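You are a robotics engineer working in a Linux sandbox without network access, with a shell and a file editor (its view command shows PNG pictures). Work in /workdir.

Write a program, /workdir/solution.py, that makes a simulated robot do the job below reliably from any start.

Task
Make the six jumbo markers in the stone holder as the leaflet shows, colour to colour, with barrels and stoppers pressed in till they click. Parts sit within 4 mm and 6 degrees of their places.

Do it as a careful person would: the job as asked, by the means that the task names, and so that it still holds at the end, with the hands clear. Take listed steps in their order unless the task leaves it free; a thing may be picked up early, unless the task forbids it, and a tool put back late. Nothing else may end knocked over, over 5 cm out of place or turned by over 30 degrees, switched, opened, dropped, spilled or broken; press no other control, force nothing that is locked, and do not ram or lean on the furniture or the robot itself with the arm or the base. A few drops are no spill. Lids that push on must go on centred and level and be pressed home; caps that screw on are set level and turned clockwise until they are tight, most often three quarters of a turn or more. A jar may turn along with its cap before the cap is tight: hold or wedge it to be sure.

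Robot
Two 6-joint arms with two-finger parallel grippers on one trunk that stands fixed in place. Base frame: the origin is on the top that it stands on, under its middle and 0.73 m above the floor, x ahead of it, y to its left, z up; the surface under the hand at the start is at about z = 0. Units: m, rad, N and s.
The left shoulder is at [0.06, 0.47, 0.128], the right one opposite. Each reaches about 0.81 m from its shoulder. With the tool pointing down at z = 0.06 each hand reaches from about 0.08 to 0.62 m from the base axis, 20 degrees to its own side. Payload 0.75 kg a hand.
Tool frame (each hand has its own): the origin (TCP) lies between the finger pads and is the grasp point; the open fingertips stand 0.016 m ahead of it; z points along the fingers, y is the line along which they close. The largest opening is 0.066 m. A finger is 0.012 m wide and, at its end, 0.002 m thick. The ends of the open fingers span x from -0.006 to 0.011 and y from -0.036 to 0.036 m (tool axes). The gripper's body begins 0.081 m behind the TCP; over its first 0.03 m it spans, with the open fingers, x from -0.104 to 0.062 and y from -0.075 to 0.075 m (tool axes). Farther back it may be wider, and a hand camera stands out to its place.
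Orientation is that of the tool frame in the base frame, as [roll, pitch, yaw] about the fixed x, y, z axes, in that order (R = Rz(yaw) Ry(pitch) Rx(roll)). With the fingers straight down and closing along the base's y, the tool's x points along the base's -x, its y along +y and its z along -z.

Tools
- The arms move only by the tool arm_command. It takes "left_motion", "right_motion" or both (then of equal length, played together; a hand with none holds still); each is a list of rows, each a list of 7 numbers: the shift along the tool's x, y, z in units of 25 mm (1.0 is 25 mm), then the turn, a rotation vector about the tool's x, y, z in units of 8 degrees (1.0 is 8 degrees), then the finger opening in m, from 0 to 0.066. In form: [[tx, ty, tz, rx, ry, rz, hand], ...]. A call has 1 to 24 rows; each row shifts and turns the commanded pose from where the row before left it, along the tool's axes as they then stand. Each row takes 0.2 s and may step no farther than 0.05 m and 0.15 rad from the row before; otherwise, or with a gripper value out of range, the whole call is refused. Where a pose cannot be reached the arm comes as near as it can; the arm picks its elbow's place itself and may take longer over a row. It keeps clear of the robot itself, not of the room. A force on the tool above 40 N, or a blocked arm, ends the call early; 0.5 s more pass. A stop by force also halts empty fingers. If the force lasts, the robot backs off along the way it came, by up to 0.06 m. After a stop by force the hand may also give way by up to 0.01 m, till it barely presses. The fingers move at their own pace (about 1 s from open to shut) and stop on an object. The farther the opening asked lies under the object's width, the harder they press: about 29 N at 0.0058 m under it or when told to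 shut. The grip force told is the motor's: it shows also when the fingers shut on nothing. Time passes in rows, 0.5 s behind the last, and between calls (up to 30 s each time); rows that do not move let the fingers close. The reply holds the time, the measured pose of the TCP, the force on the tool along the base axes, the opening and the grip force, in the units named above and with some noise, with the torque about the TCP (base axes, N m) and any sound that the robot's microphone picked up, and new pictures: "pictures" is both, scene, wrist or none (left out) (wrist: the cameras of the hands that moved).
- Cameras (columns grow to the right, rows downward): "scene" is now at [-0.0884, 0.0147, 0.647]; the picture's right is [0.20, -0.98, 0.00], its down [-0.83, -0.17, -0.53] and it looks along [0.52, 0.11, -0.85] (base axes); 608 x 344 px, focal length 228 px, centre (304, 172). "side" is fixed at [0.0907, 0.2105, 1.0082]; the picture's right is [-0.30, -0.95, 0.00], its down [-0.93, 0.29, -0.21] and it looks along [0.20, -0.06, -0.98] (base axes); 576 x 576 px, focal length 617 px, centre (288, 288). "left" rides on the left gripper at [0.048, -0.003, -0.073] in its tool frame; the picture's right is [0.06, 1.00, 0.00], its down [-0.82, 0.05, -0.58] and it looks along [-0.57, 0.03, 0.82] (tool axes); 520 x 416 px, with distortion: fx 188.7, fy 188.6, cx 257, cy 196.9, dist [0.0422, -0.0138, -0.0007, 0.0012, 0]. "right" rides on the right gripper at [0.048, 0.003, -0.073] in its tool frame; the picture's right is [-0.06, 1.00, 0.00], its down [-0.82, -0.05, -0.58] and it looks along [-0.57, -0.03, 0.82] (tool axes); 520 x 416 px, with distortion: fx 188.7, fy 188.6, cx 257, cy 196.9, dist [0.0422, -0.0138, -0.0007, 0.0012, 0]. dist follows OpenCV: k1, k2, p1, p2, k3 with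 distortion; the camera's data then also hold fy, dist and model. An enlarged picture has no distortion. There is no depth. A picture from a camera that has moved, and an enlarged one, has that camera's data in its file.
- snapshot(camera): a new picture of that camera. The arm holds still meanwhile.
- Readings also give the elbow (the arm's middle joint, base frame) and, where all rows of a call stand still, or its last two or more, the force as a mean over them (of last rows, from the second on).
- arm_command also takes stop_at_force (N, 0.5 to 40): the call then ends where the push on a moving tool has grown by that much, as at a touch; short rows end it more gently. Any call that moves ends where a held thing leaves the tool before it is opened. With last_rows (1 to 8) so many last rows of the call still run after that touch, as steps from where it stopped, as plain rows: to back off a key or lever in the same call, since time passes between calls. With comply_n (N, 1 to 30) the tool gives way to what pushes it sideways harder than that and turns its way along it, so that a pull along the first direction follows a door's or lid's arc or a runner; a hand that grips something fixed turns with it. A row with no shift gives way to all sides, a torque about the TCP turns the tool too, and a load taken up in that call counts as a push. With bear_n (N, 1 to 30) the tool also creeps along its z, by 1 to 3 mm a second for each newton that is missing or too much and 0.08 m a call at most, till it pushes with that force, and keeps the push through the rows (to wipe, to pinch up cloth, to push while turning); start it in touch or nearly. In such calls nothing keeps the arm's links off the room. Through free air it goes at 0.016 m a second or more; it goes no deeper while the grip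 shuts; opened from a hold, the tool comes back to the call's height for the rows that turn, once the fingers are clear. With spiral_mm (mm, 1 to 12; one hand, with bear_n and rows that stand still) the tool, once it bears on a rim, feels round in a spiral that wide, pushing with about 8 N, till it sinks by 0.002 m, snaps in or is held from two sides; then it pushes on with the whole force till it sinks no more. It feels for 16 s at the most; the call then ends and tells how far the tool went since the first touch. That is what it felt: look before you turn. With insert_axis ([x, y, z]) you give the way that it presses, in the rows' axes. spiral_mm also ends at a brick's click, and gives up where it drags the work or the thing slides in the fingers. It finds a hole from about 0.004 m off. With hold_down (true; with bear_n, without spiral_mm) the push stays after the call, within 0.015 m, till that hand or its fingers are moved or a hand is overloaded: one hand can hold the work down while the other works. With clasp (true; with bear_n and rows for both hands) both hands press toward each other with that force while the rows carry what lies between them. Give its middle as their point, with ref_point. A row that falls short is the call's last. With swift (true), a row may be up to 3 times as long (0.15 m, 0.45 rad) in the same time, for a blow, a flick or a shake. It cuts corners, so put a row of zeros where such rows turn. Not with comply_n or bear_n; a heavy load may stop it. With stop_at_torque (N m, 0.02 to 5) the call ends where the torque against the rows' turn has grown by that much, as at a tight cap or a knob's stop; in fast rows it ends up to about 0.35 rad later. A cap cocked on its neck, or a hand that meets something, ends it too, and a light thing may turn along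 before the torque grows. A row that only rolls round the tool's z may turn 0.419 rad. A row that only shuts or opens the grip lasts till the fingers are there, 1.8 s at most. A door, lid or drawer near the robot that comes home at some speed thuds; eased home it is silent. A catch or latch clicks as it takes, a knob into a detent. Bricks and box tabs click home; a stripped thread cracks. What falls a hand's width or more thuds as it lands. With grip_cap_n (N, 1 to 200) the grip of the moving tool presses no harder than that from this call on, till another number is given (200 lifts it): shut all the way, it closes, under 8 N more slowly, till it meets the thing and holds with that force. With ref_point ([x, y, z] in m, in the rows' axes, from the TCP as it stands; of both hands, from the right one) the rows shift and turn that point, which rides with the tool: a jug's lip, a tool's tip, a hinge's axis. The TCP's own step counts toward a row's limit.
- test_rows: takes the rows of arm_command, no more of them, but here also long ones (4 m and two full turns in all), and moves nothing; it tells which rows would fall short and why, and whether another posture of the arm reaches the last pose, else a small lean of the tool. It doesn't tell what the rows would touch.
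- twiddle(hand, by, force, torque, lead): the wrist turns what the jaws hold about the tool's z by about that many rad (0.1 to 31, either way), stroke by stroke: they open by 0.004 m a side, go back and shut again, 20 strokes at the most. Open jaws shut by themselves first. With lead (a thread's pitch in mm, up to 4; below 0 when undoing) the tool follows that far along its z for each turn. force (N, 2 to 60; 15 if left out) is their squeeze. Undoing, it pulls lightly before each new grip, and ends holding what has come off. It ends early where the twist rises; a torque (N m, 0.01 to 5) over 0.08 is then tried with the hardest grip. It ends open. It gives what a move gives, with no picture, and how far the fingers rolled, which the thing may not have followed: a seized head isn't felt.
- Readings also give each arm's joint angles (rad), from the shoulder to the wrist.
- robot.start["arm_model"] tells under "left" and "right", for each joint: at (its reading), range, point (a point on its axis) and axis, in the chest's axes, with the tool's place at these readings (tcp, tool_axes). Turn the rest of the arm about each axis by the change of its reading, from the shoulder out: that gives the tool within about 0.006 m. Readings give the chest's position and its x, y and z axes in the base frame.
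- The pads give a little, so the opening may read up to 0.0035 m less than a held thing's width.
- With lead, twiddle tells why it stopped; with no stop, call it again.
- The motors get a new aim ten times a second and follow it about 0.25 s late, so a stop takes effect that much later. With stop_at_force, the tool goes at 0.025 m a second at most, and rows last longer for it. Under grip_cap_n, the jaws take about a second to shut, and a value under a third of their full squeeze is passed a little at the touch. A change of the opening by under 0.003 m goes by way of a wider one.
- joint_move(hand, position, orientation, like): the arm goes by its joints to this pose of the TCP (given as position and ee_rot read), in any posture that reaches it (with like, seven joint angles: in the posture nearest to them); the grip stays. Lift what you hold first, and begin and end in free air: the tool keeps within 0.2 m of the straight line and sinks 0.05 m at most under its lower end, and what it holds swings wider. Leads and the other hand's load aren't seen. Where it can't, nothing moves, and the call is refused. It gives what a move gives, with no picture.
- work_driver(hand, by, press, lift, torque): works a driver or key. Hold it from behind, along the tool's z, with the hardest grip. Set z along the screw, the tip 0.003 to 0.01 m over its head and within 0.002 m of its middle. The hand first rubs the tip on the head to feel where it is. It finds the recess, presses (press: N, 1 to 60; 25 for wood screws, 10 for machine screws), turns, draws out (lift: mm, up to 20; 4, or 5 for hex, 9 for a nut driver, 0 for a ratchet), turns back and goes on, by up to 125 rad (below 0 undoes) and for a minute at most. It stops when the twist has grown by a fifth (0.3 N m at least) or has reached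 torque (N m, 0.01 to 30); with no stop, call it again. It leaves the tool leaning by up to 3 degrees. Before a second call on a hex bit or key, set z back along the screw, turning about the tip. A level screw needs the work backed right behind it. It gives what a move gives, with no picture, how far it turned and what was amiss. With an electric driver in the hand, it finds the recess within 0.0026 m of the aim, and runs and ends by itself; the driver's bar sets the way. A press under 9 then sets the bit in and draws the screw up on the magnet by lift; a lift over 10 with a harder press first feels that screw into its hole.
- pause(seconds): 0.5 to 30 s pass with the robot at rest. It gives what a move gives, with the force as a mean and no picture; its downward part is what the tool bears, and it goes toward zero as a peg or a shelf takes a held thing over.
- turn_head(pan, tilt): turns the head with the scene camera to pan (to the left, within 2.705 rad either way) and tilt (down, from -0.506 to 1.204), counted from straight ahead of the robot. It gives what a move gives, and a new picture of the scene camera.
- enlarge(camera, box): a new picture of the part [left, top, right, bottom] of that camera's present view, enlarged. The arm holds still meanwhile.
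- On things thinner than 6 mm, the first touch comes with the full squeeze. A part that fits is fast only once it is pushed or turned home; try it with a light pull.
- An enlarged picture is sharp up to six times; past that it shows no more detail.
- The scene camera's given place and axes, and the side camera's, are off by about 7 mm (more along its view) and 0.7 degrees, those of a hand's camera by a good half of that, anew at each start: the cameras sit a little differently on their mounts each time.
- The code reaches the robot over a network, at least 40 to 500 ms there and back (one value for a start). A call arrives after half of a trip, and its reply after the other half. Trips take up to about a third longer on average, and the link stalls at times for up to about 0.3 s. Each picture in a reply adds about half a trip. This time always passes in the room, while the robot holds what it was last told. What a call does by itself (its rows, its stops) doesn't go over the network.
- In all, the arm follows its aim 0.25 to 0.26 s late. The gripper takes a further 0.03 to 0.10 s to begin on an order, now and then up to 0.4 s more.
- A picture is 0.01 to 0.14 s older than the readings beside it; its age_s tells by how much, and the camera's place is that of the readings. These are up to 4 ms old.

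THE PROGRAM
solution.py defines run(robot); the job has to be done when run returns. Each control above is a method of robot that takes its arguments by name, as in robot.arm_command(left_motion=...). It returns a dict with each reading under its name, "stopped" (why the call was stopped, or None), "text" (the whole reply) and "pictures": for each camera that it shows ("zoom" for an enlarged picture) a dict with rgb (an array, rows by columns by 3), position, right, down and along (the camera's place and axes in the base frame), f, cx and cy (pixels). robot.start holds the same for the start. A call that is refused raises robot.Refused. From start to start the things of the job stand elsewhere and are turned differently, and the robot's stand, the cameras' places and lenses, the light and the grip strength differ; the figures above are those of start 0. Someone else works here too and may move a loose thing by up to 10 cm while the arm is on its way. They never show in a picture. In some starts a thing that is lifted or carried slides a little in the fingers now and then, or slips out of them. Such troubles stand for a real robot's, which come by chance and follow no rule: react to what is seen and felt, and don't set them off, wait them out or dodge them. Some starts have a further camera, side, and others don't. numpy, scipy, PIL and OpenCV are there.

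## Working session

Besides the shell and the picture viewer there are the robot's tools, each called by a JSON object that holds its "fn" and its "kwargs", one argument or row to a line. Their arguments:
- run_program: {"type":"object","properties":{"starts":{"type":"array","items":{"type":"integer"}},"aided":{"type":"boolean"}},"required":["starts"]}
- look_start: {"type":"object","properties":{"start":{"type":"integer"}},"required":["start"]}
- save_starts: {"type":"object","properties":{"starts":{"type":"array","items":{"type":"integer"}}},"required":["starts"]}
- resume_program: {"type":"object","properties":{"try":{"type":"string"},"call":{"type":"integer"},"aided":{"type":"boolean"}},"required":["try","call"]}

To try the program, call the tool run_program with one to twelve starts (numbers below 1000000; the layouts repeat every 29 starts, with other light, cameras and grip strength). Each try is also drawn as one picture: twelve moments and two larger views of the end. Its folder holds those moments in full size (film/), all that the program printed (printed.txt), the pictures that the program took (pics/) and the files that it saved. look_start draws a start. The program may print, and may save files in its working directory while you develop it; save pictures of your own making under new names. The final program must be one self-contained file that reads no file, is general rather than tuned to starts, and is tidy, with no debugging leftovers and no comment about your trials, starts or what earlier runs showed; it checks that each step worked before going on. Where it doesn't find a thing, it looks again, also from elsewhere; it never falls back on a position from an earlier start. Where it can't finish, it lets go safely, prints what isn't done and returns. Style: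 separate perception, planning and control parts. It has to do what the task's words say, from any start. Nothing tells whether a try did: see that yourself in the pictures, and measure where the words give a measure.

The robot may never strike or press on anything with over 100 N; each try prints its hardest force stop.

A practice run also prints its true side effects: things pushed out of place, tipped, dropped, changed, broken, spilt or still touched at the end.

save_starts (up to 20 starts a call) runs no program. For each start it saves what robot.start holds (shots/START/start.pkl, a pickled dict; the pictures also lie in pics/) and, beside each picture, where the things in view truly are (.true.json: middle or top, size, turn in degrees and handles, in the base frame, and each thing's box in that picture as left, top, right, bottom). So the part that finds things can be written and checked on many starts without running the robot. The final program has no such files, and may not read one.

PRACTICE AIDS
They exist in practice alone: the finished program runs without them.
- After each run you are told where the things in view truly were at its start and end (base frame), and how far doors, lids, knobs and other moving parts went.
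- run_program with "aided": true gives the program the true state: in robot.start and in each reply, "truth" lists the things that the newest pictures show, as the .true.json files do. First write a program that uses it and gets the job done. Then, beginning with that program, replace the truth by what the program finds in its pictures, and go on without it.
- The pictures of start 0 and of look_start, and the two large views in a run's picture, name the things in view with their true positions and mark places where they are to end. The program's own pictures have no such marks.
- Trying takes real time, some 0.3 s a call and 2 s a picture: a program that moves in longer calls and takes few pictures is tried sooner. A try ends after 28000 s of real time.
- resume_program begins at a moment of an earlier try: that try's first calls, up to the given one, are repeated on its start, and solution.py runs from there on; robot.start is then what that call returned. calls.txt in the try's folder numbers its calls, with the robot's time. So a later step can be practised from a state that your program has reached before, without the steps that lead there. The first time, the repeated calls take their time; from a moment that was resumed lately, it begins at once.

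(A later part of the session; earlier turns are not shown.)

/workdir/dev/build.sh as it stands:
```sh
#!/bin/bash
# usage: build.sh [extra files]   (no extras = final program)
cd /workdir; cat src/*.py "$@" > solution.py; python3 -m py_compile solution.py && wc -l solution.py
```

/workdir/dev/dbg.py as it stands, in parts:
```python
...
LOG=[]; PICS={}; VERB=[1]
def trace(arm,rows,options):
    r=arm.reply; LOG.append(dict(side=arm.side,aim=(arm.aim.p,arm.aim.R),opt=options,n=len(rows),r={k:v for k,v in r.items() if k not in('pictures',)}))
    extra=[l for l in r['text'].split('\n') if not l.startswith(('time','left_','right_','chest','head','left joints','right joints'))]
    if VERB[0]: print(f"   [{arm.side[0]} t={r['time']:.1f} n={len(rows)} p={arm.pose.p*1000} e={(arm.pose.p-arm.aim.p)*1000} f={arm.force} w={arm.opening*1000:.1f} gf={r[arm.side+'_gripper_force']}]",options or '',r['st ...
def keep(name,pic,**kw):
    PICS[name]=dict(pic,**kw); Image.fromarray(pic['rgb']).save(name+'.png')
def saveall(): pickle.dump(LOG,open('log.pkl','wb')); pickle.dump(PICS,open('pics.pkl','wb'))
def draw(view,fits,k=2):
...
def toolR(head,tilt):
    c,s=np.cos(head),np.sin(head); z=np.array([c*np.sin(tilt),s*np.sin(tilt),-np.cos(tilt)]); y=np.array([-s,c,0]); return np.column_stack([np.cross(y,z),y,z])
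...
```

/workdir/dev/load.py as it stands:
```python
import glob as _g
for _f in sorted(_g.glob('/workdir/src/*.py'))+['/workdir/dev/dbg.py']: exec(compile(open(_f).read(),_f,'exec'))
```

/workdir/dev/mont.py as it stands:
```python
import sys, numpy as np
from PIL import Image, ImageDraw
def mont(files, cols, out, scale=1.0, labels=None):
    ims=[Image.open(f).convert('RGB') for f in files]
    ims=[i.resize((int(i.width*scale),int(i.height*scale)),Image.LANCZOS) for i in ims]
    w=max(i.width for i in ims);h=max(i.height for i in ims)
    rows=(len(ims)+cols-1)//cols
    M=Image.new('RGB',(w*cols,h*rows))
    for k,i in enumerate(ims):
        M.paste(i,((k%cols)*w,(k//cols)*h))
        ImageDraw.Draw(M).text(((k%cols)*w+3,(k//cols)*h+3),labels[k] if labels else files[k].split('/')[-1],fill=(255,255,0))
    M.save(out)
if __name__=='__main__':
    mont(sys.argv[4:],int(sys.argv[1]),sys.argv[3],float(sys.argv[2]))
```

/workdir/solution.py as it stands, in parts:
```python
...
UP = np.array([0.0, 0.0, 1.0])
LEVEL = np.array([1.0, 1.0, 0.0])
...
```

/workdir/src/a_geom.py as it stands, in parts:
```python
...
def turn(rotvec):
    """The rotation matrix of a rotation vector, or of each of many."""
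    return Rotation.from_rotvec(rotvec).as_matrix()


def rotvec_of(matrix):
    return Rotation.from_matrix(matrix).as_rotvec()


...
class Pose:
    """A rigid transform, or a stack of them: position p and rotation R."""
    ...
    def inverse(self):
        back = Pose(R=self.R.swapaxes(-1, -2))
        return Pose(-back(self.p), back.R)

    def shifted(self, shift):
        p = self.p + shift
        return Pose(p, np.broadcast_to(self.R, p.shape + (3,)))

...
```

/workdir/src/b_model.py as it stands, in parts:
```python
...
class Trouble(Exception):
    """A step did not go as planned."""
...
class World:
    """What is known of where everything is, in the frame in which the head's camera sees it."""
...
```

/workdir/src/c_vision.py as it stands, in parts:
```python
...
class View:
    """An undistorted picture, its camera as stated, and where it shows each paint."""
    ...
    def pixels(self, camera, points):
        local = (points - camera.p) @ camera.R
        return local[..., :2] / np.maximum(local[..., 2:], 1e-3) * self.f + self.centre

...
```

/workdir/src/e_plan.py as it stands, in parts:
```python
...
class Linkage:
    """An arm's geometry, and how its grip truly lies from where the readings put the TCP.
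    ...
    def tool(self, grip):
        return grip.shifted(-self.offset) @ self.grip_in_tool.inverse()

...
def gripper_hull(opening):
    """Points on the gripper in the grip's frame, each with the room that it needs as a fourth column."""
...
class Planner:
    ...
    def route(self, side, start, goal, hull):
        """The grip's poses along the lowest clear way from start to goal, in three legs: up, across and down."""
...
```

```bash
cd /workdir; cat > src/f_arm.py <<'E'
# ======================================================================================
# Control: one arm
# ======================================================================================

FULLY_OPEN = 0.066
TOUCH_LIMIT = 14.0  # N: more than the joints' friction explains


def line(a, b, stride):
    """Poses from a (left out) to b, no farther apart than one row may step."""
    rotation = rotvec_of(b.R @ a.R.T)
    count = int(max(1, np.ceil(norm(b.p - a.p) / stride), np.ceil(norm(rotation) / 0.14)))
    return [Pose(a.p + share * (b.p - a.p), turn(share * rotation) @ a.R) for share in np.arange(1, count + 1) / count]


class Arm:
    """Moves one arm and keeps its readings."""

    def __init__(self, robot, side):
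        self.robot, self.side = robot, side
        chest = Pose(robot.start["chest position"], np.transpose(robot.start["chest axes"]))
        self.linkage = Linkage(chest(np.array(robot.start["arm_model"][side]["point"][1])))
        self.read(robot.start)
        self.aim = self.tool             # where the rows have left the commanded pose
        self.asked_opening = FULLY_OPEN

    def read(self, reply):
        self.tool = Pose(reply[f"{self.side}_position"],
                         Rotation.from_euler("xyz", reply[f"{self.side}_ee_rot"]).as_matrix())
        self.force = np.array(reply[f"{self.side}_ft_force"])
        self.opening = reply[f"{self.side}_grip_width"]
        self.clicked = "snap" in reply["text"]

    @property
    def grip(self):
        return self.linkage.grip(self.tool)

    @property
    def lag(self):
        """How far the tool stands above its commanded pose."""
        return self.tool.p[2] - self.aim.p[2]

    def command(self, *aims):
        """Lead the commanded pose through these tool poses."""
        rows = []
        for aim in aims:
            for pose in line(self.aim, aim, 0.045):
                step = self.aim.inverse() @ pose
                rows.append(np.r_[step.p / 0.025, rotvec_of(step.R) / np.radians(8), self.asked_opening].tolist())
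                self.aim = pose
        for first in range(0, len(rows), 24):
            reply = self.robot.arm_command(**{f"{self.side}_motion": rows[first:first + 24]})
            self.read(reply)
            trace(self, rows, reply)
            if reply["stopped"] or "out of reach" in reply["text"]:
                self.aim = self.tool
                raise Trouble(f"the {self.side} arm stopped: {reply['stopped'] or 'out of reach'}")

    def shift(self, by):
        self.command(self.aim.shifted(by))

    def set_opening(self, opening):
        self.asked_opening = float(opening)
        self.command(self.aim)

    def follow(self, legs):
        """Go along a route, coming to rest after each leg so that no corner is cut."""
        for leg in legs:
            tools = self.linkage.tool(leg)
            if norm(tools.p - self.aim.p, axis=1).max() > 0.003 or leg is legs[1]:
                self.command(*(tools[i] for i in range(len(tools.p))))

    def lower(self, point, goal, tolerance):
        """Bring a point of the grip's frame down onto goal, steering sideways on the way.

        The joints' friction keeps the path straight only while they turn one way, so a miss is
        mended by rising and coming down again.
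        """
        for attempt in range(4):
            for _ in range(16):
                miss = goal - self.grip(point)
                sideways, height = miss * LEVEL, -miss[2]
                if height < 0.0012:
                    break
                gain = 0.5 if norm(sideways) < 0.001 else 0.9
                self.shift(gain * sideways - np.clip(0.55 * height, 0.002, 0.02) * UP)
                if self.force[2] > TOUCH_LIMIT:
                    raise Trouble(f"the {self.side} hand met something on its way down")
            if norm(sideways) < tolerance * (1 + 0.25 * attempt) or attempt == 3:
                return
            self.shift(0.024 * UP + 0.5 * sideways)


E
cat > src/d_survey.py <<'E'
# ======================================================================================
# Perception: the whole table, through the head's camera
# ======================================================================================

WORK_AREA = np.array([(0.0, 0.35, 0.0), (0.0, -0.35, 0.0), (0.56, -0.42, 0.0), (0.56, 0.4, 0.0),
                      (0.45, 0.56, 0.14), (0.12, 0.56, 0.14)])


def overview(robot):
    """A sharp picture of the work area, put together from four enlargements."""
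    wide = View(robot.turn_head(pan=0.1, tilt=1.0)["pictures"]["scene"])
    corners, frame = wide.pixels(wide.stated, WORK_AREA), np.array([wide.width, wide.height])
    size = frame * min(0.5, (np.ptp(corners, axis=0) / frame).max() / 2)
    origin = np.clip((corners.min(0) + corners.max(0)) / 2 - size, 0, frame - 2 * size)
    tiles = [[robot.enlarge(camera="scene", box=np.r_[origin + size * (i, j), origin + size * (i + 1, j + 1)].tolist())
              ["pictures"]["zoom"] for i in range(2)] for j in range(2)]
    return View(dict(tiles[0][0], rgb=np.vstack([np.hstack([tile["rgb"] for tile in row]) for row in tiles])))


E
python3 - <<'E'
s=open('/workdir/dev/dbg.py').read()
a=s.index('def trace('); b=s.index('def keep(')
s=s[:a]+'''def trace(arm,rows,r):
    LOG.append(dict(side=arm.side,aim=(arm.aim.p,arm.aim.R),n=len(rows),r={k:v for k,v in r.items() if k not in('pictures','truth')}))
    extra=[l for l in r['text'].split('\\n') if not l.startswith(('time','left_','right_','chest','head','left joints','right joints'))]
    LINES.append(f"   [{arm.side[0]} #{len(LOG)} t={r['time']:.1f} n={len(rows)} p={arm.tool.p*1000} e={(arm.tool.p-arm.aim.p)*1000} f={arm.force} w={arm.opening*1000:.1f} gf={r[arm.side+'_gripper_force']}] {r['stopped'] or ''} {' '.join(extra)}")
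LINES=[]
def note(*a): LINES.append(' '.join(str(x) for x in a))
'''+s[b:]
s=s.replace("def saveall(): ","def saveall(): open('trace.txt','w').write('\\n'.join(LINES)+'\\n'); ")
open('/workdir/dev/dbg.py','w').write(s)
E
cat > dev/x3.py <<'E'
def run(robot):
    arms={s:Arm(robot,s) for s in ('left','right')}; P=Planner(World(),{s:a.linkage for s,a in arms.items()})
    for s,A in arms.items():
        A.follow(P.route(s,A.grip,Pose((0.33,A.linkage.shoulder[1],0.26),toolR(0,0.5)),gripper_hull(0.066)))
    v=overview(robot)
    keep('over',dict(rgb=v.rgb.astype(np.uint8),f=v.f,cx=v.centre[0]+.5,cy=v.centre[1]+.5,position=v.stated.p,right=v.stated.R[:,0],down=v.stated.R[:,1],along=v.stated.R[:,2]))
    saveall()
E
dev/build.sh dev/dbg.py dev/x3.py
```

```text
1013 solution.py
```

{"fn": "run_program", "kwargs": {
  "starts": [0,1,3,4,5,6,7,9,10,11,12,14]
}}

```text
start 0: the program ran to its end; ended at 12 s after 9 calls; force stops 0; side effects: none; picture: runs/014_start0/film.png
truly, at the start (base frame, m): stone marker holder middle [0.286, 0.15, 0.02], turned -90.0 degrees; red ink core middle [0.362, -0.176, 0.047], turned -90.0 degrees; orange ink core middle [0.41, -0.176, 0.047], turned -90.0 degrees; yellow ink core middle [0.362, -0.08, 0.047], turned -90.0 degrees; green ink core middle [0.41, -0.128, 0.047], turned -90.0 degrees; blue ink core middle [0.362, -0.128, 0.047], turned -90.0 degrees; purple ink core middle [0.41, -0.08, 0.047], turned -90.0 degrees; red marker barrel middle [0.353, 0.429, 0.071], turned -70.0 degrees; red end stopper middle [0.277, -0.04, 0.011], turned -147.0 degrees; orange marker barrel middle [0.292, 0.458, 0.071], turned -70.0 degrees; orange end stopper middle [0.178, 0.013, 0.011], turned -59.0 degrees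; yellow marker barrel middle [0.369, 0.384, 0.071], turned -70.0 degrees; yellow end stopper middle [0.218, 0.039, 0.011], turned -107.0 degrees; green marker barrel middle [0.324, 0.367, 0.071], turned -70.0 degrees; green end stopper middle [0.358, 0.07, 0.011], turned -52.0 degrees; blue marker barrel middle [0.337, 0.474, 0.071], turned -70.0 degrees
truly, at the end (base frame, m): stone marker holder middle [0.286, 0.15, 0.02], turned -90.0 degrees; red ink core middle [0.362, -0.176, 0.047], turned -90.0 degrees; orange ink core middle [0.41, -0.176, 0.047], turned -90.0 degrees; yellow ink core middle [0.362, -0.08, 0.047], turned -90.0 degrees; green ink core middle [0.41, -0.128, 0.047], turned -90.0 degrees; blue ink core middle [0.362, -0.128, 0.047], turned -90.0 degrees; purple ink core middle [0.41, -0.08, 0.047], turned -90.0 degrees; red marker barrel middle [0.353, 0.429, 0.071], turned -70.0 degrees; red end stopper middle [0.277, -0.04, 0.011], turned -147.0 degrees; orange marker barrel middle [0.292, 0.458, 0.071], turned -70.0 degrees; orange end stopper middle [0.178, 0.013, 0.011], turned -59.0 degrees; yellow marker barrel middle [0.369, 0.384, 0.071], turned -70.0 degrees; yellow end stopper middle [0.218, 0.039, 0.011], turned -107.0 degrees; green marker barrel middle [0.324, 0.367, 0.071], turned -70.0 degrees; green end stopper middle [0.358, 0.07, 0.011], turned -52.0 degrees; blue marker barrel middle [0.337, 0.474, 0.071], turned -70.0 degrees

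start 1: the program ran to its end; ended at 14 s after 9 calls; force stops 0; side effects: none; picture: runs/014_start1/film.png
truly, at the start (base frame, m): stone marker holder middle [0.313, 0.058, 0.02], turned -84.0 degrees; red ink core middle [0.347, -0.253, 0.047], turned -90.0 degrees; orange ink core middle [0.395, -0.253, 0.047], turned -90.0 degrees; yellow ink core middle [0.347, -0.157, 0.047], turned -90.0 degrees; green ink core middle [0.395, -0.205, 0.047], turned -90.0 degrees; blue ink core middle [0.347, -0.205, 0.047], turned -90.0 degrees; purple ink core middle [0.395, -0.157, 0.047], turned -90.0 degrees; red marker barrel middle [0.282, 0.298, 0.071], turned -93.0 degrees; red end stopper middle [0.211, -0.174, 0.011], turned 16.0 degrees; orange marker barrel middle [0.237, 0.349, 0.071], turned -93.0 degrees; orange end stopper middle [0.219, 0.095, 0.011], turned -173.0 degrees; yellow marker barrel middle [0.279, 0.25, 0.071], turned -93.0 degrees; yellow end stopper middle [0.402, -0.101, 0.011], turned -89.0 degrees; green marker barrel middle [0.231, 0.253, 0.071], turned -93.0 degrees; green end stopper middle [0.333, -0.299, 0.011], turned -158.0 degrees; blue marker barrel middle [0.285, 0.346, 0.071], turned -93.0 degrees
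truly, at the end (base frame, m): stone marker holder middle [0.313, 0.058, 0.02], turned -84.0 degrees; red ink core middle [0.347, -0.253, 0.047], turned -90.0 degrees; orange ink core middle [0.395, -0.253, 0.047], turned -90.0 degrees; yellow ink core middle [0.347, -0.157, 0.047], turned -90.0 degrees; green ink core middle [0.395, -0.205, 0.047], turned -90.0 degrees; blue ink core middle [0.347, -0.205, 0.047], turned -90.0 degrees; purple ink core middle [0.395, -0.157, 0.047], turned -90.0 degrees; red marker barrel middle [0.282, 0.298, 0.071], turned -93.0 degrees; red end stopper middle [0.211, -0.174, 0.011], turned 16.0 degrees; orange marker barrel middle [0.237, 0.349, 0.071], turned -93.0 degrees; orange end stopper middle [0.219, 0.095, 0.011], turned -173.0 degrees; yellow marker barrel middle [0.279, 0.25, 0.071], turned -93.0 degrees; yellow end stopper middle [0.402, -0.101, 0.011], turned -89.0 degrees; green marker barrel middle [0.231, 0.253, 0.071], turned -93.0 degrees; green end stopper middle [0.333, -0.299, 0.011], turned -158.0 degrees; blue marker barrel middle [0.285, 0.346, 0.071], turned -93.0 degrees

start 3: the program ran to its end; ended at 15 s after 9 calls; force stops 0; side effects: none; picture: runs/014_start3/film.png
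truly, at the start (base frame, m): stone marker holder middle [0.23, 0.14, 0.02], turned 168.0 degrees; red ink core middle [0.27, -0.228, 0.047], turned -85.0 degrees; orange ink core middle [0.318, -0.224, 0.047], turned -85.0 degrees; yellow ink core middle [0.263, -0.132, 0.047], turned -85.0 degrees; green ink core middle [0.314, -0.176, 0.047], turned -85.0 degrees; blue ink core middle [0.267, -0.18, 0.047], turned -85.0 degrees; purple ink core middle [0.31, -0.128, 0.047], turned -85.0 degrees; red marker barrel middle [0.285, 0.355, 0.071], turned -56.0 degrees; red end stopper middle [0.342, -0.088, 0.011], turned -66.0 degrees; orange marker barrel middle [0.219, 0.368, 0.071], turned -56.0 degrees; orange end stopper middle [0.442, -0.192, 0.011], turned -147.0 degrees; yellow marker barrel middle [0.312, 0.315, 0.071], turned -56.0 degrees; yellow end stopper middle [0.368, 0.005, 0.011], turned 110.0 degrees; green marker barrel middle [0.272, 0.288, 0.071], turned -56.0 degrees; green end stopper middle [0.216, -0.03, 0.011], turned 18.0 degrees; blue marker barrel middle [0.259, 0.395, 0.071], turned -56.0 degrees
truly, at the end (base frame, m): stone marker holder middle [0.23, 0.14, 0.02], turned 168.0 degrees; red ink core middle [0.27, -0.228, 0.047], turned -85.0 degrees; orange ink core middle [0.318, -0.224, 0.047], turned -85.0 degrees; yellow ink core middle [0.263, -0.132, 0.047], turned -85.0 degrees; green ink core middle [0.314, -0.176, 0.047], turned -85.0 degrees; blue ink core middle [0.267, -0.18, 0.047], turned -85.0 degrees; purple ink core middle [0.31, -0.128, 0.047], turned -85.0 degrees; red marker barrel middle [0.285, 0.355, 0.071], turned -56.0 degrees; red end stopper middle [0.342, -0.088, 0.011], turned -66.0 degrees; orange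 marker barrel middle [0.219, 0.368, 0.071], turned -56.0 degrees; orange end stopper middle [0.442, -0.192, 0.011], turned -147.0 degrees; yellow marker barrel middle [0.312, 0.315, 0.071], turned -56.0 degrees; yellow end stopper middle [0.368, 0.005, 0.011], turned 110.0 degrees; green marker barrel middle [0.272, 0.288, 0.071], turned -56.0 degrees; green end stopper middle [0.216, -0.03, 0.011], turned 18.0 degrees; blue marker barrel middle [0.259, 0.395, 0.071], turned -56.0 degrees

start 4: the program ran to its end; ended at 11 s after 9 calls; force stops 0; side effects: none; picture: runs/014_start4/film.png
truly, at the start (base frame, m): stone marker holder middle [0.206, 0.028, 0.02], turned -28.0 degrees; red ink core middle [0.36, -0.309, 0.047], turned -90.0 degrees; orange ink core middle [0.408, -0.309, 0.047], turned -90.0 degrees; yellow ink core middle [0.36, -0.213, 0.047], turned -90.0 degrees; green ink core middle [0.408, -0.261, 0.047], turned -90.0 degrees; blue ink core middle [0.36, -0.261, 0.047], turned -90.0 degrees; purple ink core middle [0.408, -0.213, 0.047], turned -90.0 degrees; red marker barrel middle [0.37, 0.239, 0.071], turned -121.0 degrees; red end stopper middle [0.459, -0.295, 0.011], turned 90.0 degrees; orange marker barrel middle [0.353, 0.305, 0.071], turned -121.0 degrees; orange end stopper middle [0.375, -0.125, 0.011], turned -41.0 degrees; yellow marker barrel middle [0.346, 0.198, 0.071], turned -121.0 degrees; yellow end stopper middle [0.475, -0.247, 0.011], turned 48.0 degrees; green marker barrel middle [0.305, 0.222, 0.071], turned -121.0 degrees; green end stopper middle [0.389, -0.045, 0.011], turned 0.0 degrees; blue marker barrel middle [0.395, 0.28, 0.071], turned -121.0 degrees
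truly, at the end (base frame, m): stone marker holder middle [0.206, 0.028, 0.02], turned -28.0 degrees; red ink core middle [0.36, -0.309, 0.047], turned -90.0 degrees; orange ink core middle [0.408, -0.309, 0.047], turned -90.0 degrees; yellow ink core middle [0.36, -0.213, 0.047], turned -90.0 degrees; green ink core middle [0.408, -0.261, 0.047], turned -90.0 degrees; blue ink core middle [0.36, -0.261, 0.047], turned -90.0 degrees; purple ink core middle [0.408, -0.213, 0.047], turned -90.0 degrees; red marker barrel middle [0.37, 0.239, 0.071], turned -121.0 degrees; red end stopper middle [0.459, -0.295, 0.011], turned 90.0 degrees; orange marker barrel middle [0.353, 0.305, 0.071], turned -121.0 degrees; orange end stopper middle [0.375, -0.125, 0.011], turned -41.0 degrees; yellow marker barrel middle [0.346, 0.198, 0.071], turned -121.0 degrees; yellow end stopper middle [0.475, -0.247, 0.011], turned 48.0 degrees; green marker barrel middle [0.305, 0.222, 0.071], turned -121.0 degrees; green end stopper middle [0.389, -0.045, 0.011], turned 0.0 degrees; blue marker barrel middle [0.395, 0.28, 0.071], turned -121.0 degrees

start 5: the program ran to its end; ended at 12 s after 9 calls; force stops 0; side effects: none; picture: runs/014_start5/film.png
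truly, at the start (base frame, m): stone marker holder middle [0.184, 0.129, 0.02], turned -44.0 degrees; red ink core middle [0.347, -0.153, 0.047], turned -90.0 degrees; orange ink core middle [0.395, -0.153, 0.047], turned -90.0 degrees; yellow ink core middle [0.347, -0.057, 0.047], turned -90.0 degrees; green ink core middle [0.395, -0.105, 0.047], turned -90.0 degrees; blue ink core middle [0.347, -0.105, 0.047], turned -90.0 degrees; purple ink core middle [0.395, -0.057, 0.047], turned -90.0 degrees; red marker barrel middle [0.364, 0.372, 0.071], turned -126.0 degrees; red end stopper middle [0.421, 0.032, 0.011], turned 36.0 degrees; orange marker barrel middle [0.353, 0.439, 0.071], turned -126.0 degrees; orange end stopper middle [0.372, 0.041, 0.011], turned 75.0 degrees; yellow marker barrel middle [0.335, 0.334, 0.071], turned -126.0 degrees; yellow end stopper middle [0.466, -0.167, 0.011], turned -137.0 degrees; green marker barrel middle [0.297, 0.362, 0.071], turned -126.0 degrees; green end stopper middle [0.309, -0.212, 0.011], turned -177.0 degrees; blue marker barrel middle [0.392, 0.411, 0.071], turned -126.0 degrees
truly, at the end (base frame, m): stone marker holder middle [0.184, 0.129, 0.02], turned -44.0 degrees; red ink core middle [0.347, -0.153, 0.047], turned -90.0 degrees; orange ink core middle [0.395, -0.153, 0.047], turned -90.0 degrees; yellow ink core middle [0.347, -0.057, 0.047], turned -90.0 degrees; green ink core middle [0.395, -0.105, 0.047], turned -90.0 degrees; blue ink core middle [0.347, -0.105, 0.047], turned -90.0 degrees; purple ink core middle [0.395, -0.057, 0.047], turned -90.0 degrees; red marker barrel middle [0.364, 0.372, 0.071], turned -126.0 degrees; red end stopper middle [0.421, 0.032, 0.011], turned 36.0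 degrees; orange marker barrel middle [0.353, 0.439, 0.071], turned -126.0 degrees; orange end stopper middle [0.372, 0.041, 0.011], turned 75.0 degrees; yellow marker barrel middle [0.335, 0.334, 0.071], turned -126.0 degrees; yellow end stopper middle [0.466, -0.167, 0.011], turned -137.0 degrees; green marker barrel middle [0.297, 0.362, 0.071], turned -126.0 degrees; green end stopper middle [0.309, -0.212, 0.011], turned -177.0 degrees; blue marker barrel middle [0.392, 0.411, 0.071], turned -126.0 degrees

start 6: the program ran to its end; ended at 14 s after 8 calls; force stops 0; side effects: none; picture: runs/014_start6/film.png
truly, at the start (base frame, m): stone marker holder middle [0.285, 0.158, 0.02], turned -95.0 degrees; red ink core middle [0.347, -0.153, 0.047], turned -90.0 degrees; orange ink core middle [0.395, -0.153, 0.047], turned -90.0 degrees; yellow ink core middle [0.347, -0.057, 0.047], turned -90.0 degrees; green ink core middle [0.395, -0.105, 0.047], turned -90.0 degrees; blue ink core middle [0.347, -0.105, 0.047], turned -90.0 degrees; purple ink core middle [0.395, -0.057, 0.047], turned -90.0 degrees; red marker barrel middle [0.398, 0.437, 0.071], turned -96.0 degrees; red end stopper middle [0.189, -0.085, 0.011], turned 60.0 degrees; orange marker barrel middle [0.355, 0.49, 0.071], turned -96.0 degrees; orange end stopper middle [0.456, -0.117, 0.011], turned 135.0 degrees; yellow marker barrel middle [0.393, 0.389, 0.071], turned -96.0 degrees; yellow end stopper middle [0.183, 0.084, 0.011], turned -47.0 degrees; green marker barrel middle [0.345, 0.394, 0.071], turned -96.0 degrees; green end stopper middle [0.212, -0.217, 0.011], turned 57.0 degrees; blue marker barrel middle [0.403, 0.485, 0.071], turned -96.0 degrees
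truly, at the end (base frame, m): stone marker holder middle [0.285, 0.158, 0.02], turned -95.0 degrees; red ink core middle [0.347, -0.153, 0.047], turned -90.0 degrees; orange ink core middle [0.395, -0.153, 0.047], turned -90.0 degrees; yellow ink core middle [0.347, -0.057, 0.047], turned -90.0 degrees; green ink core middle [0.395, -0.105, 0.047], turned -90.0 degrees; blue ink core middle [0.347, -0.105, 0.047], turned -90.0 degrees; purple ink core middle [0.395, -0.057, 0.047], turned -90.0 degrees; red marker barrel middle [0.398, 0.437, 0.071], turned -96.0 degrees; red end stopper middle [0.189, -0.085, 0.011], turned 60.0 degrees; orange marker barrel middle [0.355, 0.49, 0.071], turned -96.0 degrees; orange end stopper middle [0.456, -0.117, 0.011], turned 135.0 degrees; yellow marker barrel middle [0.393, 0.389, 0.071], turned -96.0 degrees; yellow end stopper middle [0.183, 0.084, 0.011], turned -47.0 degrees; green marker barrel middle [0.345, 0.394, 0.071], turned -96.0 degrees; green end stopper middle [0.212, -0.217, 0.011], turned 57.0 degrees; blue marker barrel middle [0.403, 0.485, 0.071], turned -96.0 degrees

start 7: the program ran to its end; ended at 12 s after 9 calls; force stops 0; side effects: none; picture: runs/014_start7/film.png
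truly, at the start (base frame, m): stone marker holder middle [0.168, 0.159, 0.02], turned -49.0 degrees; red ink core middle [0.349, -0.162, 0.047], turned -93.0 degrees; orange ink core middle [0.397, -0.165, 0.047], turned -93.0 degrees; yellow ink core middle [0.355, -0.066, 0.047], turned -93.0 degrees; green ink core middle [0.4, -0.117, 0.047], turned -93.0 degrees; blue ink core middle [0.352, -0.114, 0.047], turned -93.0 degrees; purple ink core middle [0.403, -0.069, 0.047], turned -93.0 degrees; red marker barrel middle [0.393, 0.322, 0.071], turned -82.0 degrees; red end stopper middle [0.23, -0.006, 0.011], turned 151.0 degrees; orange marker barrel middle [0.339, 0.362, 0.071], turned -82.0 degrees; orange end stopper middle [0.199, -0.15, 0.011], turned 6.0 degrees; yellow marker barrel middle [0.4, 0.274, 0.071], turned -82.0 degrees; yellow end stopper middle [0.334, -0.202, 0.011], turned -23.0 degrees; green marker barrel middle [0.353, 0.267, 0.071], turned -82.0 degrees; green end stopper middle [0.203, -0.072, 0.011], turned -56.0 degrees; blue marker barrel middle [0.386, 0.369, 0.071], turned -82.0 degrees
truly, at the end (base frame, m): stone marker holder middle [0.168, 0.159, 0.02], turned -49.0 degrees; red ink core middle [0.349, -0.162, 0.047], turned -93.0 degrees; orange ink core middle [0.397, -0.165, 0.047], turned -93.0 degrees; yellow ink core middle [0.355, -0.066, 0.047], turned -93.0 degrees; green ink core middle [0.4, -0.117, 0.047], turned -93.0 degrees; blue ink core middle [0.352, -0.114, 0.047], turned -93.0 degrees; purple ink core middle [0.403, -0.069, 0.047], turned -93.0 degrees; red marker barrel middle [0.393, 0.322, 0.071], turned -82.0 degrees; red end stopper middle [0.23, -0.006, 0.011], turned 151.0 degrees; orange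 marker barrel middle [0.339, 0.362, 0.071], turned -82.0 degrees; orange end stopper middle [0.199, -0.15, 0.011], turned 6.0 degrees; yellow marker barrel middle [0.4, 0.274, 0.071], turned -82.0 degrees; yellow end stopper middle [0.334, -0.202, 0.011], turned -23.0 degrees; green marker barrel middle [0.353, 0.267, 0.071], turned -82.0 degrees; green end stopper middle [0.203, -0.072, 0.011], turned -56.0 degrees; blue marker barrel middle [0.386, 0.369, 0.071], turned -82.0 degrees

start 9: the program ran to its end; ended at 11 s after 9 calls; force stops 0; side effects: none; picture: runs/014_start9/film.png
truly, at the start (base frame, m): stone marker holder middle [0.283, 0.05, 0.02], turned -90.0 degrees; red ink core middle [0.284, -0.25, 0.047], turned -87.0 degrees; orange ink core middle [0.332, -0.248, 0.047], turned -87.0 degrees; yellow ink core middle [0.279, -0.154, 0.047], turned -87.0 degrees; green ink core middle [0.329, -0.2, 0.047], turned -87.0 degrees; blue ink core middle [0.281, -0.202, 0.047], turned -87.0 degrees; purple ink core middle [0.326, -0.152, 0.047], turned -87.0 degrees; red marker barrel middle [0.196, 0.308, 0.071], turned -127.0 degrees; red end stopper middle [0.208, -0.022, 0.011], turned -105.0 degrees; orange marker barrel middle [0.187, 0.375, 0.071], turned -127.0 degrees; orange end stopper middle [0.256, -0.313, 0.011], turned -33.0 degrees; yellow marker barrel middle [0.167, 0.27, 0.071], turned -127.0 degrees; yellow end stopper middle [0.347, -0.063, 0.011], turned -105.0 degrees; green marker barrel middle [0.129, 0.299, 0.071], turned -127.0 degrees; green end stopper middle [0.406, 0.03, 0.011], turned -19.0 degrees; blue marker barrel middle [0.225, 0.346, 0.071], turned -127.0 degrees
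truly, at the end (base frame, m): stone marker holder middle [0.283, 0.05, 0.02], turned -90.0 degrees; red ink core middle [0.284, -0.25, 0.047], turned -87.0 degrees; orange ink core middle [0.332, -0.248, 0.047], turned -87.0 degrees; yellow ink core middle [0.279, -0.154, 0.047], turned -87.0 degrees; green ink core middle [0.329, -0.2, 0.047], turned -87.0 degrees; blue ink core middle [0.281, -0.202, 0.047], turned -87.0 degrees; purple ink core middle [0.326, -0.152, 0.047], turned -87.0 degrees; red marker barrel middle [0.196, 0.308, 0.071], turned -127.0 degrees; red end stopper middle [0.208, -0.022, 0.011], turned -105.0 degrees; orange marker barrel middle [0.187, 0.375, 0.071], turned -127.0 degrees; orange end stopper middle [0.256, -0.313, 0.011], turned -33.0 degrees; yellow marker barrel middle [0.167, 0.27, 0.071], turned -127.0 degrees; yellow end stopper middle [0.347, -0.063, 0.011], turned -105.0 degrees; green marker barrel middle [0.129, 0.299, 0.071], turned -127.0 degrees; green end stopper middle [0.406, 0.03, 0.011], turned -19.0 degrees; blue marker barrel middle [0.225, 0.346, 0.071], turned -127.0 degrees

start 10: the program ran to its end; ended at 13 s after 9 calls; force stops 0; side effects: none; picture: runs/014_start10/film.png
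truly, at the start (base frame, m): stone marker holder middle [0.167, 0.11, 0.02], turned 108.0 degrees; red ink core middle [0.314, -0.205, 0.047], turned -84.0 degrees; orange ink core middle [0.361, -0.199, 0.047], turned -84.0 degrees; yellow ink core middle [0.303, -0.109, 0.047], turned -84.0 degrees; green ink core middle [0.356, -0.152, 0.047], turned -84.0 degrees; blue ink core middle [0.308, -0.157, 0.047], turned -84.0 degrees; purple ink core middle [0.351, -0.104, 0.047], turned -84.0 degrees; red marker barrel middle [0.357, 0.276, 0.071], turned -77.0 degrees; red end stopper middle [0.361, -0.29, 0.01], turned 5.0 degrees; orange marker barrel middle [0.299, 0.312, 0.071], turned -77.0 degrees; orange end stopper middle [0.28, 0.145, 0.011], turned -143.0 degrees; yellow marker barrel middle [0.367, 0.229, 0.071], turned -77.0 degrees; yellow end stopper middle [0.279, 0.107, 0.011], turned -17.0 degrees; green marker barrel middle [0.32, 0.218, 0.071], turned -77.0 degrees; green end stopper middle [0.466, -0.176, 0.011], turned 101.0 degrees; blue marker barrel middle [0.346, 0.323, 0.071], turned -77.0 degrees
truly, at the end (base frame, m): stone marker holder middle [0.167, 0.11, 0.02], turned 108.0 degrees; red ink core middle [0.314, -0.205, 0.047], turned -84.0 degrees; orange ink core middle [0.361, -0.199, 0.047], turned -84.0 degrees; yellow ink core middle [0.303, -0.109, 0.047], turned -84.0 degrees; green ink core middle [0.356, -0.152, 0.047], turned -84.0 degrees; blue ink core middle [0.308, -0.157, 0.047], turned -84.0 degrees; purple ink core middle [0.351, -0.104, 0.047], turned -84.0 degrees; red marker barrel middle [0.357, 0.276, 0.071], turned -77.0 degrees; red end stopper middle [0.361, -0.29, 0.01], turned 5.0 degrees; orange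 marker barrel middle [0.299, 0.312, 0.071], turned -77.0 degrees; orange end stopper middle [0.28, 0.145, 0.011], turned -143.0 degrees; yellow marker barrel middle [0.367, 0.229, 0.071], turned -77.0 degrees; yellow end stopper middle [0.279, 0.107, 0.011], turned -17.0 degrees; green marker barrel middle [0.32, 0.218, 0.071], turned -77.0 degrees; green end stopper middle [0.466, -0.176, 0.011], turned 101.0 degrees; blue marker barrel middle [0.346, 0.323, 0.071], turned -77.0 degrees

start 11: the program ran to its end; ended at 13 s after 8 calls; force stops 0; side effects: none; picture: runs/014_start11/film.png
truly, at the start (base frame, m): stone marker holder middle [0.239, 0.028, 0.02], turned -160.0 degrees; red ink core middle [0.347, -0.203, 0.047], turned -90.0 degrees; orange ink core middle [0.395, -0.203, 0.047], turned -90.0 degrees; yellow ink core middle [0.347, -0.107, 0.047], turned -90.0 degrees; green ink core middle [0.395, -0.155, 0.047], turned -90.0 degrees; blue ink core middle [0.347, -0.155, 0.047], turned -90.0 degrees; purple ink core middle [0.395, -0.107, 0.047], turned -90.0 degrees; red marker barrel middle [0.286, 0.346, 0.071], turned -105.0 degrees; red end stopper middle [0.395, -0.243, 0.011], turned 113.0 degrees; orange marker barrel middle [0.252, 0.404, 0.071], turned -105.0 degrees; orange end stopper middle [0.194, 0.139, 0.011], turned -165.0 degrees; yellow marker barrel middle [0.274, 0.299, 0.071], turned -105.0 degrees; yellow end stopper middle [0.416, -0.037, 0.011], turned -44.0 degrees; green marker barrel middle [0.228, 0.311, 0.071], turned -105.0 degrees; green end stopper middle [0.45, -0.174, 0.011], turned -41.0 degrees; blue marker barrel middle [0.298, 0.392, 0.071], turned -105.0 degrees
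truly, at the end (base frame, m): stone marker holder middle [0.239, 0.028, 0.02], turned -160.0 degrees; red ink core middle [0.347, -0.203, 0.047], turned -90.0 degrees; orange ink core middle [0.395, -0.203, 0.047], turned -90.0 degrees; yellow ink core middle [0.347, -0.107, 0.047], turned -90.0 degrees; green ink core middle [0.395, -0.155, 0.047], turned -90.0 degrees; blue ink core middle [0.347, -0.155, 0.047], turned -90.0 degrees; purple ink core middle [0.395, -0.107, 0.047], turned -90.0 degrees; red marker barrel middle [0.286, 0.346, 0.071], turned -105.0 degrees; red end stopper middle [0.395, -0.243, 0.011], turned 113.0 degrees; orange marker barrel middle [0.252, 0.404, 0.071], turned -105.0 degrees; orange end stopper middle [0.194, 0.139, 0.011], turned -165.0 degrees; yellow marker barrel middle [0.274, 0.299, 0.071], turned -105.0 degrees; yellow end stopper middle [0.416, -0.037, 0.011], turned -44.0 degrees; green marker barrel middle [0.228, 0.311, 0.071], turned -105.0 degrees; green end stopper middle [0.45, -0.174, 0.011], turned -41.0 degrees; blue marker barrel middle [0.298, 0.392, 0.071], turned -105.0 degrees

start 12: the program ran to its end; ended at 14 s after 9 calls; force stops 0; side effects: none; picture: runs/014_start12/film.png
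truly, at the start (base frame, m): stone marker holder middle [0.201, 0.151, 0.02], turned 180.0 degrees; red ink core middle [0.352, -0.142, 0.047], turned -91.0 degrees; orange ink core middle [0.4, -0.143, 0.047], turned -91.0 degrees; yellow ink core middle [0.354, -0.046, 0.047], turned -91.0 degrees; green ink core middle [0.401, -0.095, 0.047], turned -91.0 degrees; blue ink core middle [0.353, -0.094, 0.047], turned -91.0 degrees; purple ink core middle [0.402, -0.047, 0.047], turned -91.0 degrees; red marker barrel middle [0.382, 0.378, 0.071], turned -91.0 degrees; red end stopper middle [0.37, 0.093, 0.011], turned -49.0 degrees; orange marker barrel middle [0.335, 0.427, 0.071], turned -91.0 degrees; orange end stopper middle [0.472, -0.09, 0.011], turned -166.0 degrees; yellow marker barrel middle [0.381, 0.33, 0.071], turned -91.0 degrees; yellow end stopper middle [0.178, -0.155, 0.011], turned 162.0 degrees; green marker barrel middle [0.333, 0.331, 0.071], turned -91.0 degrees; green end stopper middle [0.201, -0.082, 0.011], turned 54.0 degrees; blue marker barrel middle [0.383, 0.426, 0.071], turned -91.0 degrees
truly, at the end (base frame, m): stone marker holder middle [0.201, 0.151, 0.02], turned 180.0 degrees; red ink core middle [0.352, -0.142, 0.047], turned -91.0 degrees; orange ink core middle [0.4, -0.143, 0.047], turned -91.0 degrees; yellow ink core middle [0.354, -0.046, 0.047], turned -91.0 degrees; green ink core middle [0.401, -0.095, 0.047], turned -91.0 degrees; blue ink core middle [0.353, -0.094, 0.047], turned -91.0 degrees; purple ink core middle [0.402, -0.047, 0.047], turned -91.0 degrees; red marker barrel middle [0.382, 0.378, 0.071], turned -91.0 degrees; red end stopper middle [0.37, 0.093, 0.011], turned -49.0 degrees;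 orange marker barrel middle [0.335, 0.427, 0.071], turned -91.0 degrees; orange end stopper middle [0.472, -0.09, 0.011], turned -166.0 degrees; yellow marker barrel middle [0.381, 0.33, 0.071], turned -91.0 degrees; yellow end stopper middle [0.178, -0.155, 0.011], turned 162.0 degrees; green marker barrel middle [0.333, 0.331, 0.071], turned -91.0 degrees; green end stopper middle [0.201, -0.082, 0.011], turned 54.0 degrees; blue marker barrel middle [0.383, 0.426, 0.071], turned -91.0 degrees

start 14: the program ran to its end; ended at 13 s after 9 calls; force stops 0; side effects: none; picture: runs/014_start14/film.png
truly, at the start (base frame, m): stone marker holder middle [0.168, 0.178, 0.02], turned 144.0 degrees; red ink core middle [0.316, -0.162, 0.047], turned -89.0 degrees; orange ink core middle [0.364, -0.161, 0.047], turned -89.0 degrees; yellow ink core middle [0.314, -0.066, 0.047], turned -89.0 degrees; green ink core middle [0.363, -0.113, 0.047], turned -89.0 degrees; blue ink core middle [0.315, -0.114, 0.047], turned -89.0 degrees; purple ink core middle [0.362, -0.065, 0.047], turned -89.0 degrees; red marker barrel middle [0.348, 0.384, 0.071], turned -107.0 degrees; red end stopper middle [0.44, -0.109, 0.011], turned -57.0 degrees; orange marker barrel middle [0.316, 0.444, 0.071], turned -107.0 degrees; orange end stopper middle [0.354, -0.246, 0.01], turned -1.0 degrees; yellow marker barrel middle [0.334, 0.338, 0.071], turned -107.0 degrees; yellow end stopper middle [0.429, 0.1, 0.011], turned 43.0 degrees; green marker barrel middle [0.288, 0.352, 0.071], turned -107.0 degrees; green end stopper middle [0.194, 0.021, 0.011], turned -26.0 degrees; blue marker barrel middle [0.362, 0.43, 0.071], turned -107.0 degrees
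truly, at the end (base frame, m): stone marker holder middle [0.168, 0.178, 0.02], turned 144.0 degrees; red ink core middle [0.316, -0.162, 0.047], turned -89.0 degrees; orange ink core middle [0.364, -0.161, 0.047], turned -89.0 degrees; yellow ink core middle [0.314, -0.066, 0.047], turned -89.0 degrees; green ink core middle [0.363, -0.113, 0.047], turned -89.0 degrees; blue ink core middle [0.315, -0.114, 0.047], turned -89.0 degrees; purple ink core middle [0.362, -0.065, 0.047], turned -89.0 degrees; red marker barrel middle [0.348, 0.384, 0.071], turned -107.0 degrees; red end stopper middle [0.44, -0.109, 0.011], turned -57.0 degrees; orange marker barrel middle [0.316, 0.444, 0.071], turned -107.0 degrees; orange end stopper middle [0.354, -0.246, 0.01], turned -1.0 degrees; yellow marker barrel middle [0.334, 0.338, 0.071], turned -107.0 degrees; yellow end stopper middle [0.429, 0.1, 0.011], turned 43.0 degrees; green marker barrel middle [0.288, 0.352, 0.071], turned -107.0 degrees; green end stopper middle [0.194, 0.021, 0.011], turned -26.0 degrees; blue marker barrel middle [0.362, 0.43, 0.071], turned -107.0 degrees
```

```bash
cd /workdir
cat > dev/sv.py <<'E'
import glob,os
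def over(s):
    f=glob.glob(f'/workdir/runs/014_start{s}/pics.pkl')
    if f: return pickle.load(open(f[0],'rb'))['over']
    P=pickle.load(open(f'/workdir/runs/013_start{s}/pics.pkl','rb'))
    return dict(P['t00'],rgb=np.vstack([np.hstack([P[f't{i}{j}']['rgb'] for i in range(2)]) for j in range(2)]))
OVER=[0,1,2,3,4,5,6,7,8,9,10,11,12,13,14,18,19]
E
python3 dev/mont.py 3 0.52 /tmp/m.png runs/014_start*/over.png
```

```text
(no output)
```

View /tmp/m.png

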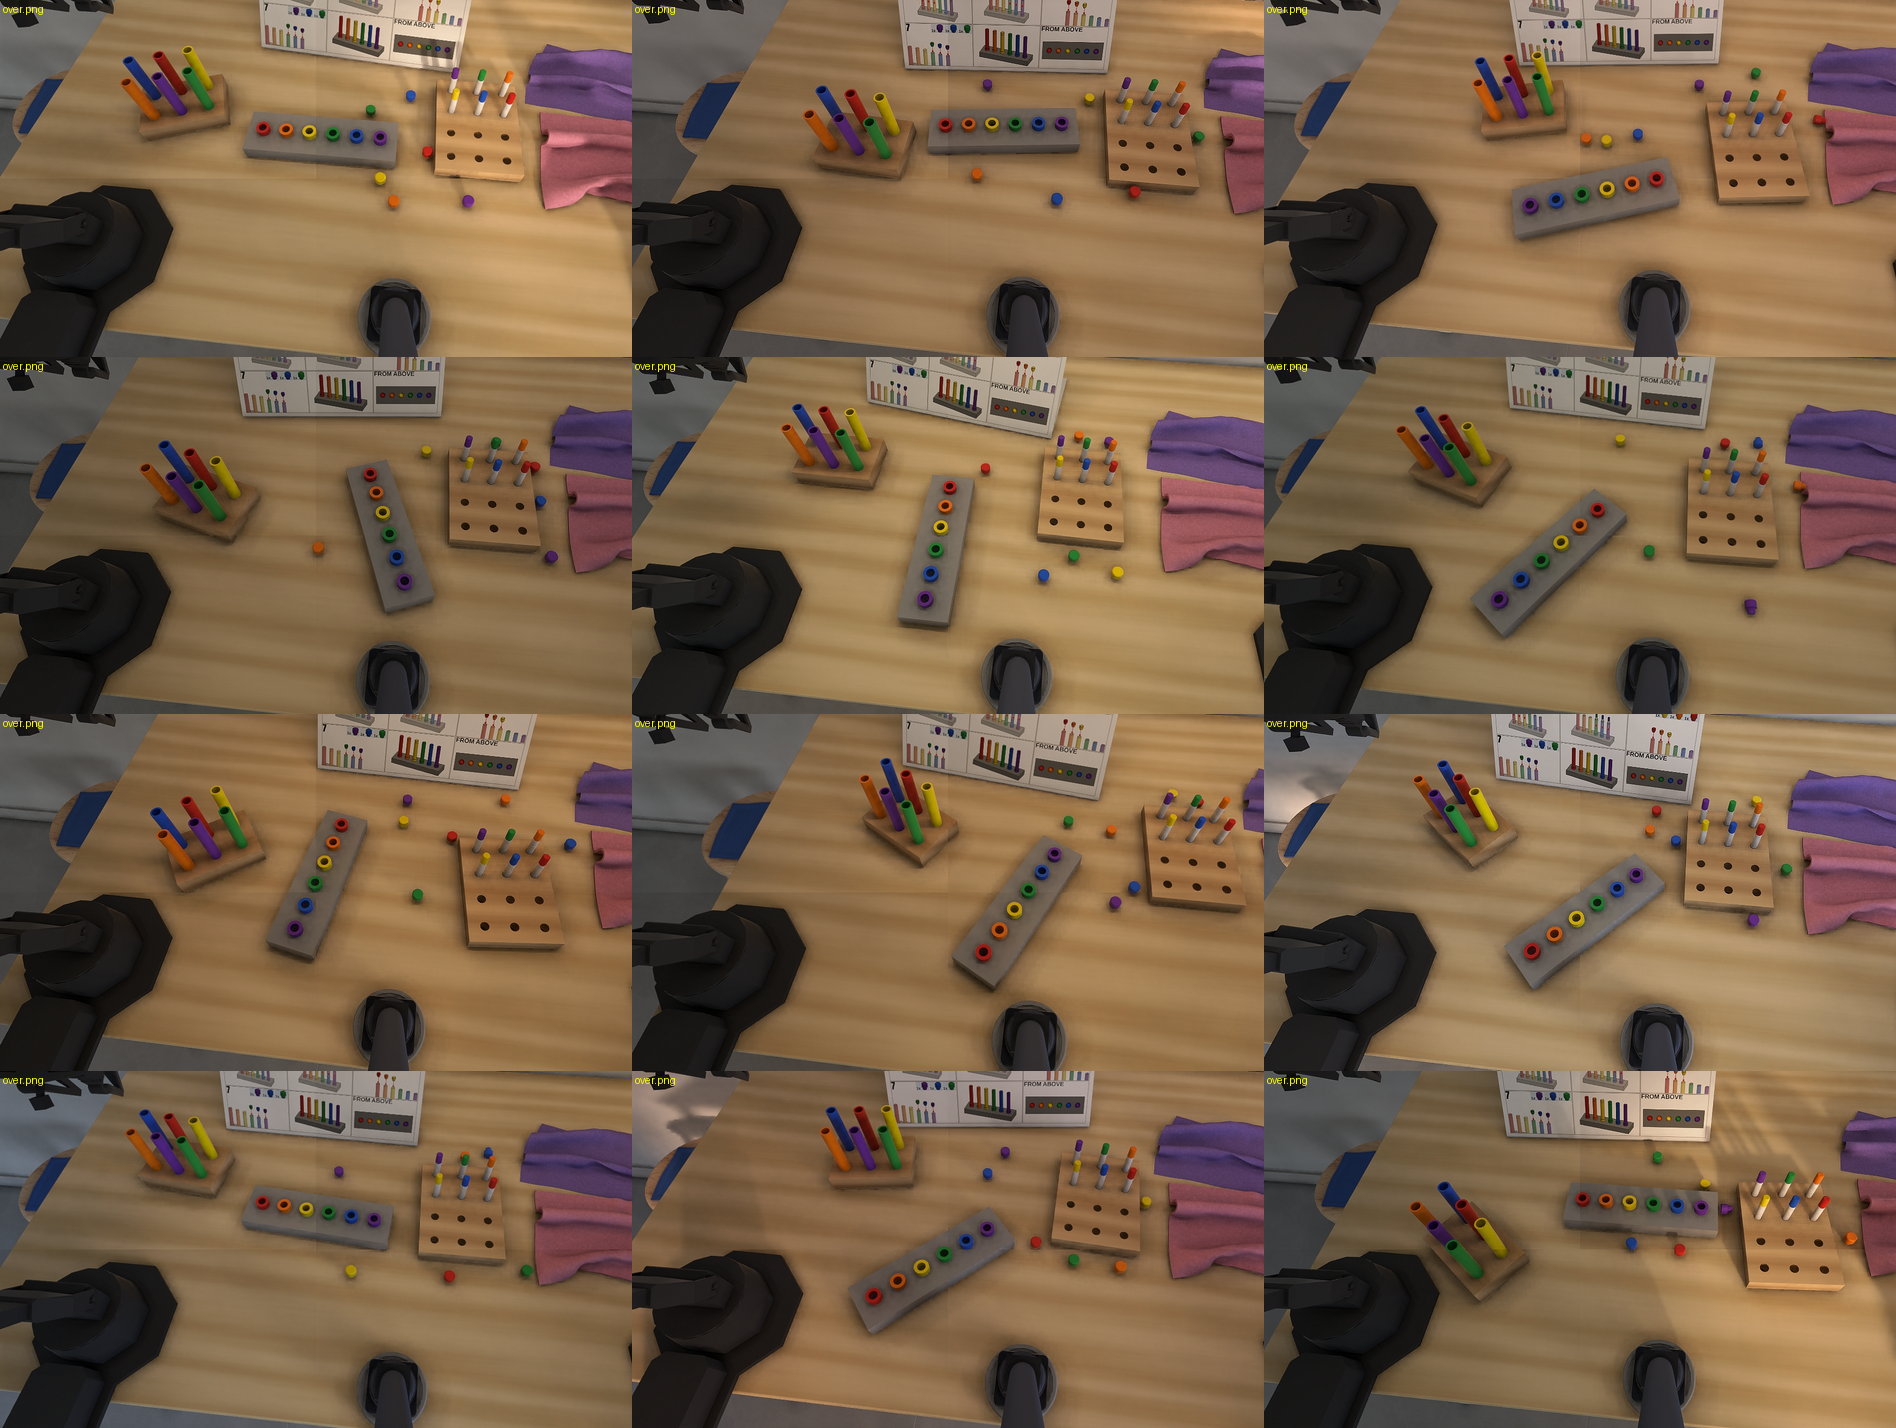

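```bash
cd /workdir; ls runs/010_start0/*.png | xargs -n1 basename | tr '\n' ' '; python3 dev/mont.py 3 1.1 /tmp/m.png runs/010_start0/l05_heldb.png runs/010_start0/scb.png runs/010_start0/l11_heldc.png runs/010_start0/l18_helds.png runs/010_start0/l14_dropped.png runs/010_start0/l21_done.png
```

```text
d_l02_pick.png d_l03_pick.png d_l04_place.png d_l06_place.png d_l07_in.png d_l08_pick.png d_l09_pick.png d_l10_place.png d_l12_place.png d_l13_in.png d_l15_pick.png d_l16_pick.png d_l17_place.png d_l19_place.png d_l20_in.png film.png l01_cal.png l02_pick.png l03_pick.png l04_place.png l05_heldb.png l06_place.png l07_in.png l08_pick.png l09_pick.png l10_place.png l11_heldc.png l12_place.png l13_in.png l14_dropped.png l15_pick.png l16_pick.png l17_place.png l18_helds.png l19_place.png l20_in.png l21_done.png sc_done.png scb.png scc.png scs.png sd_core.png 
```

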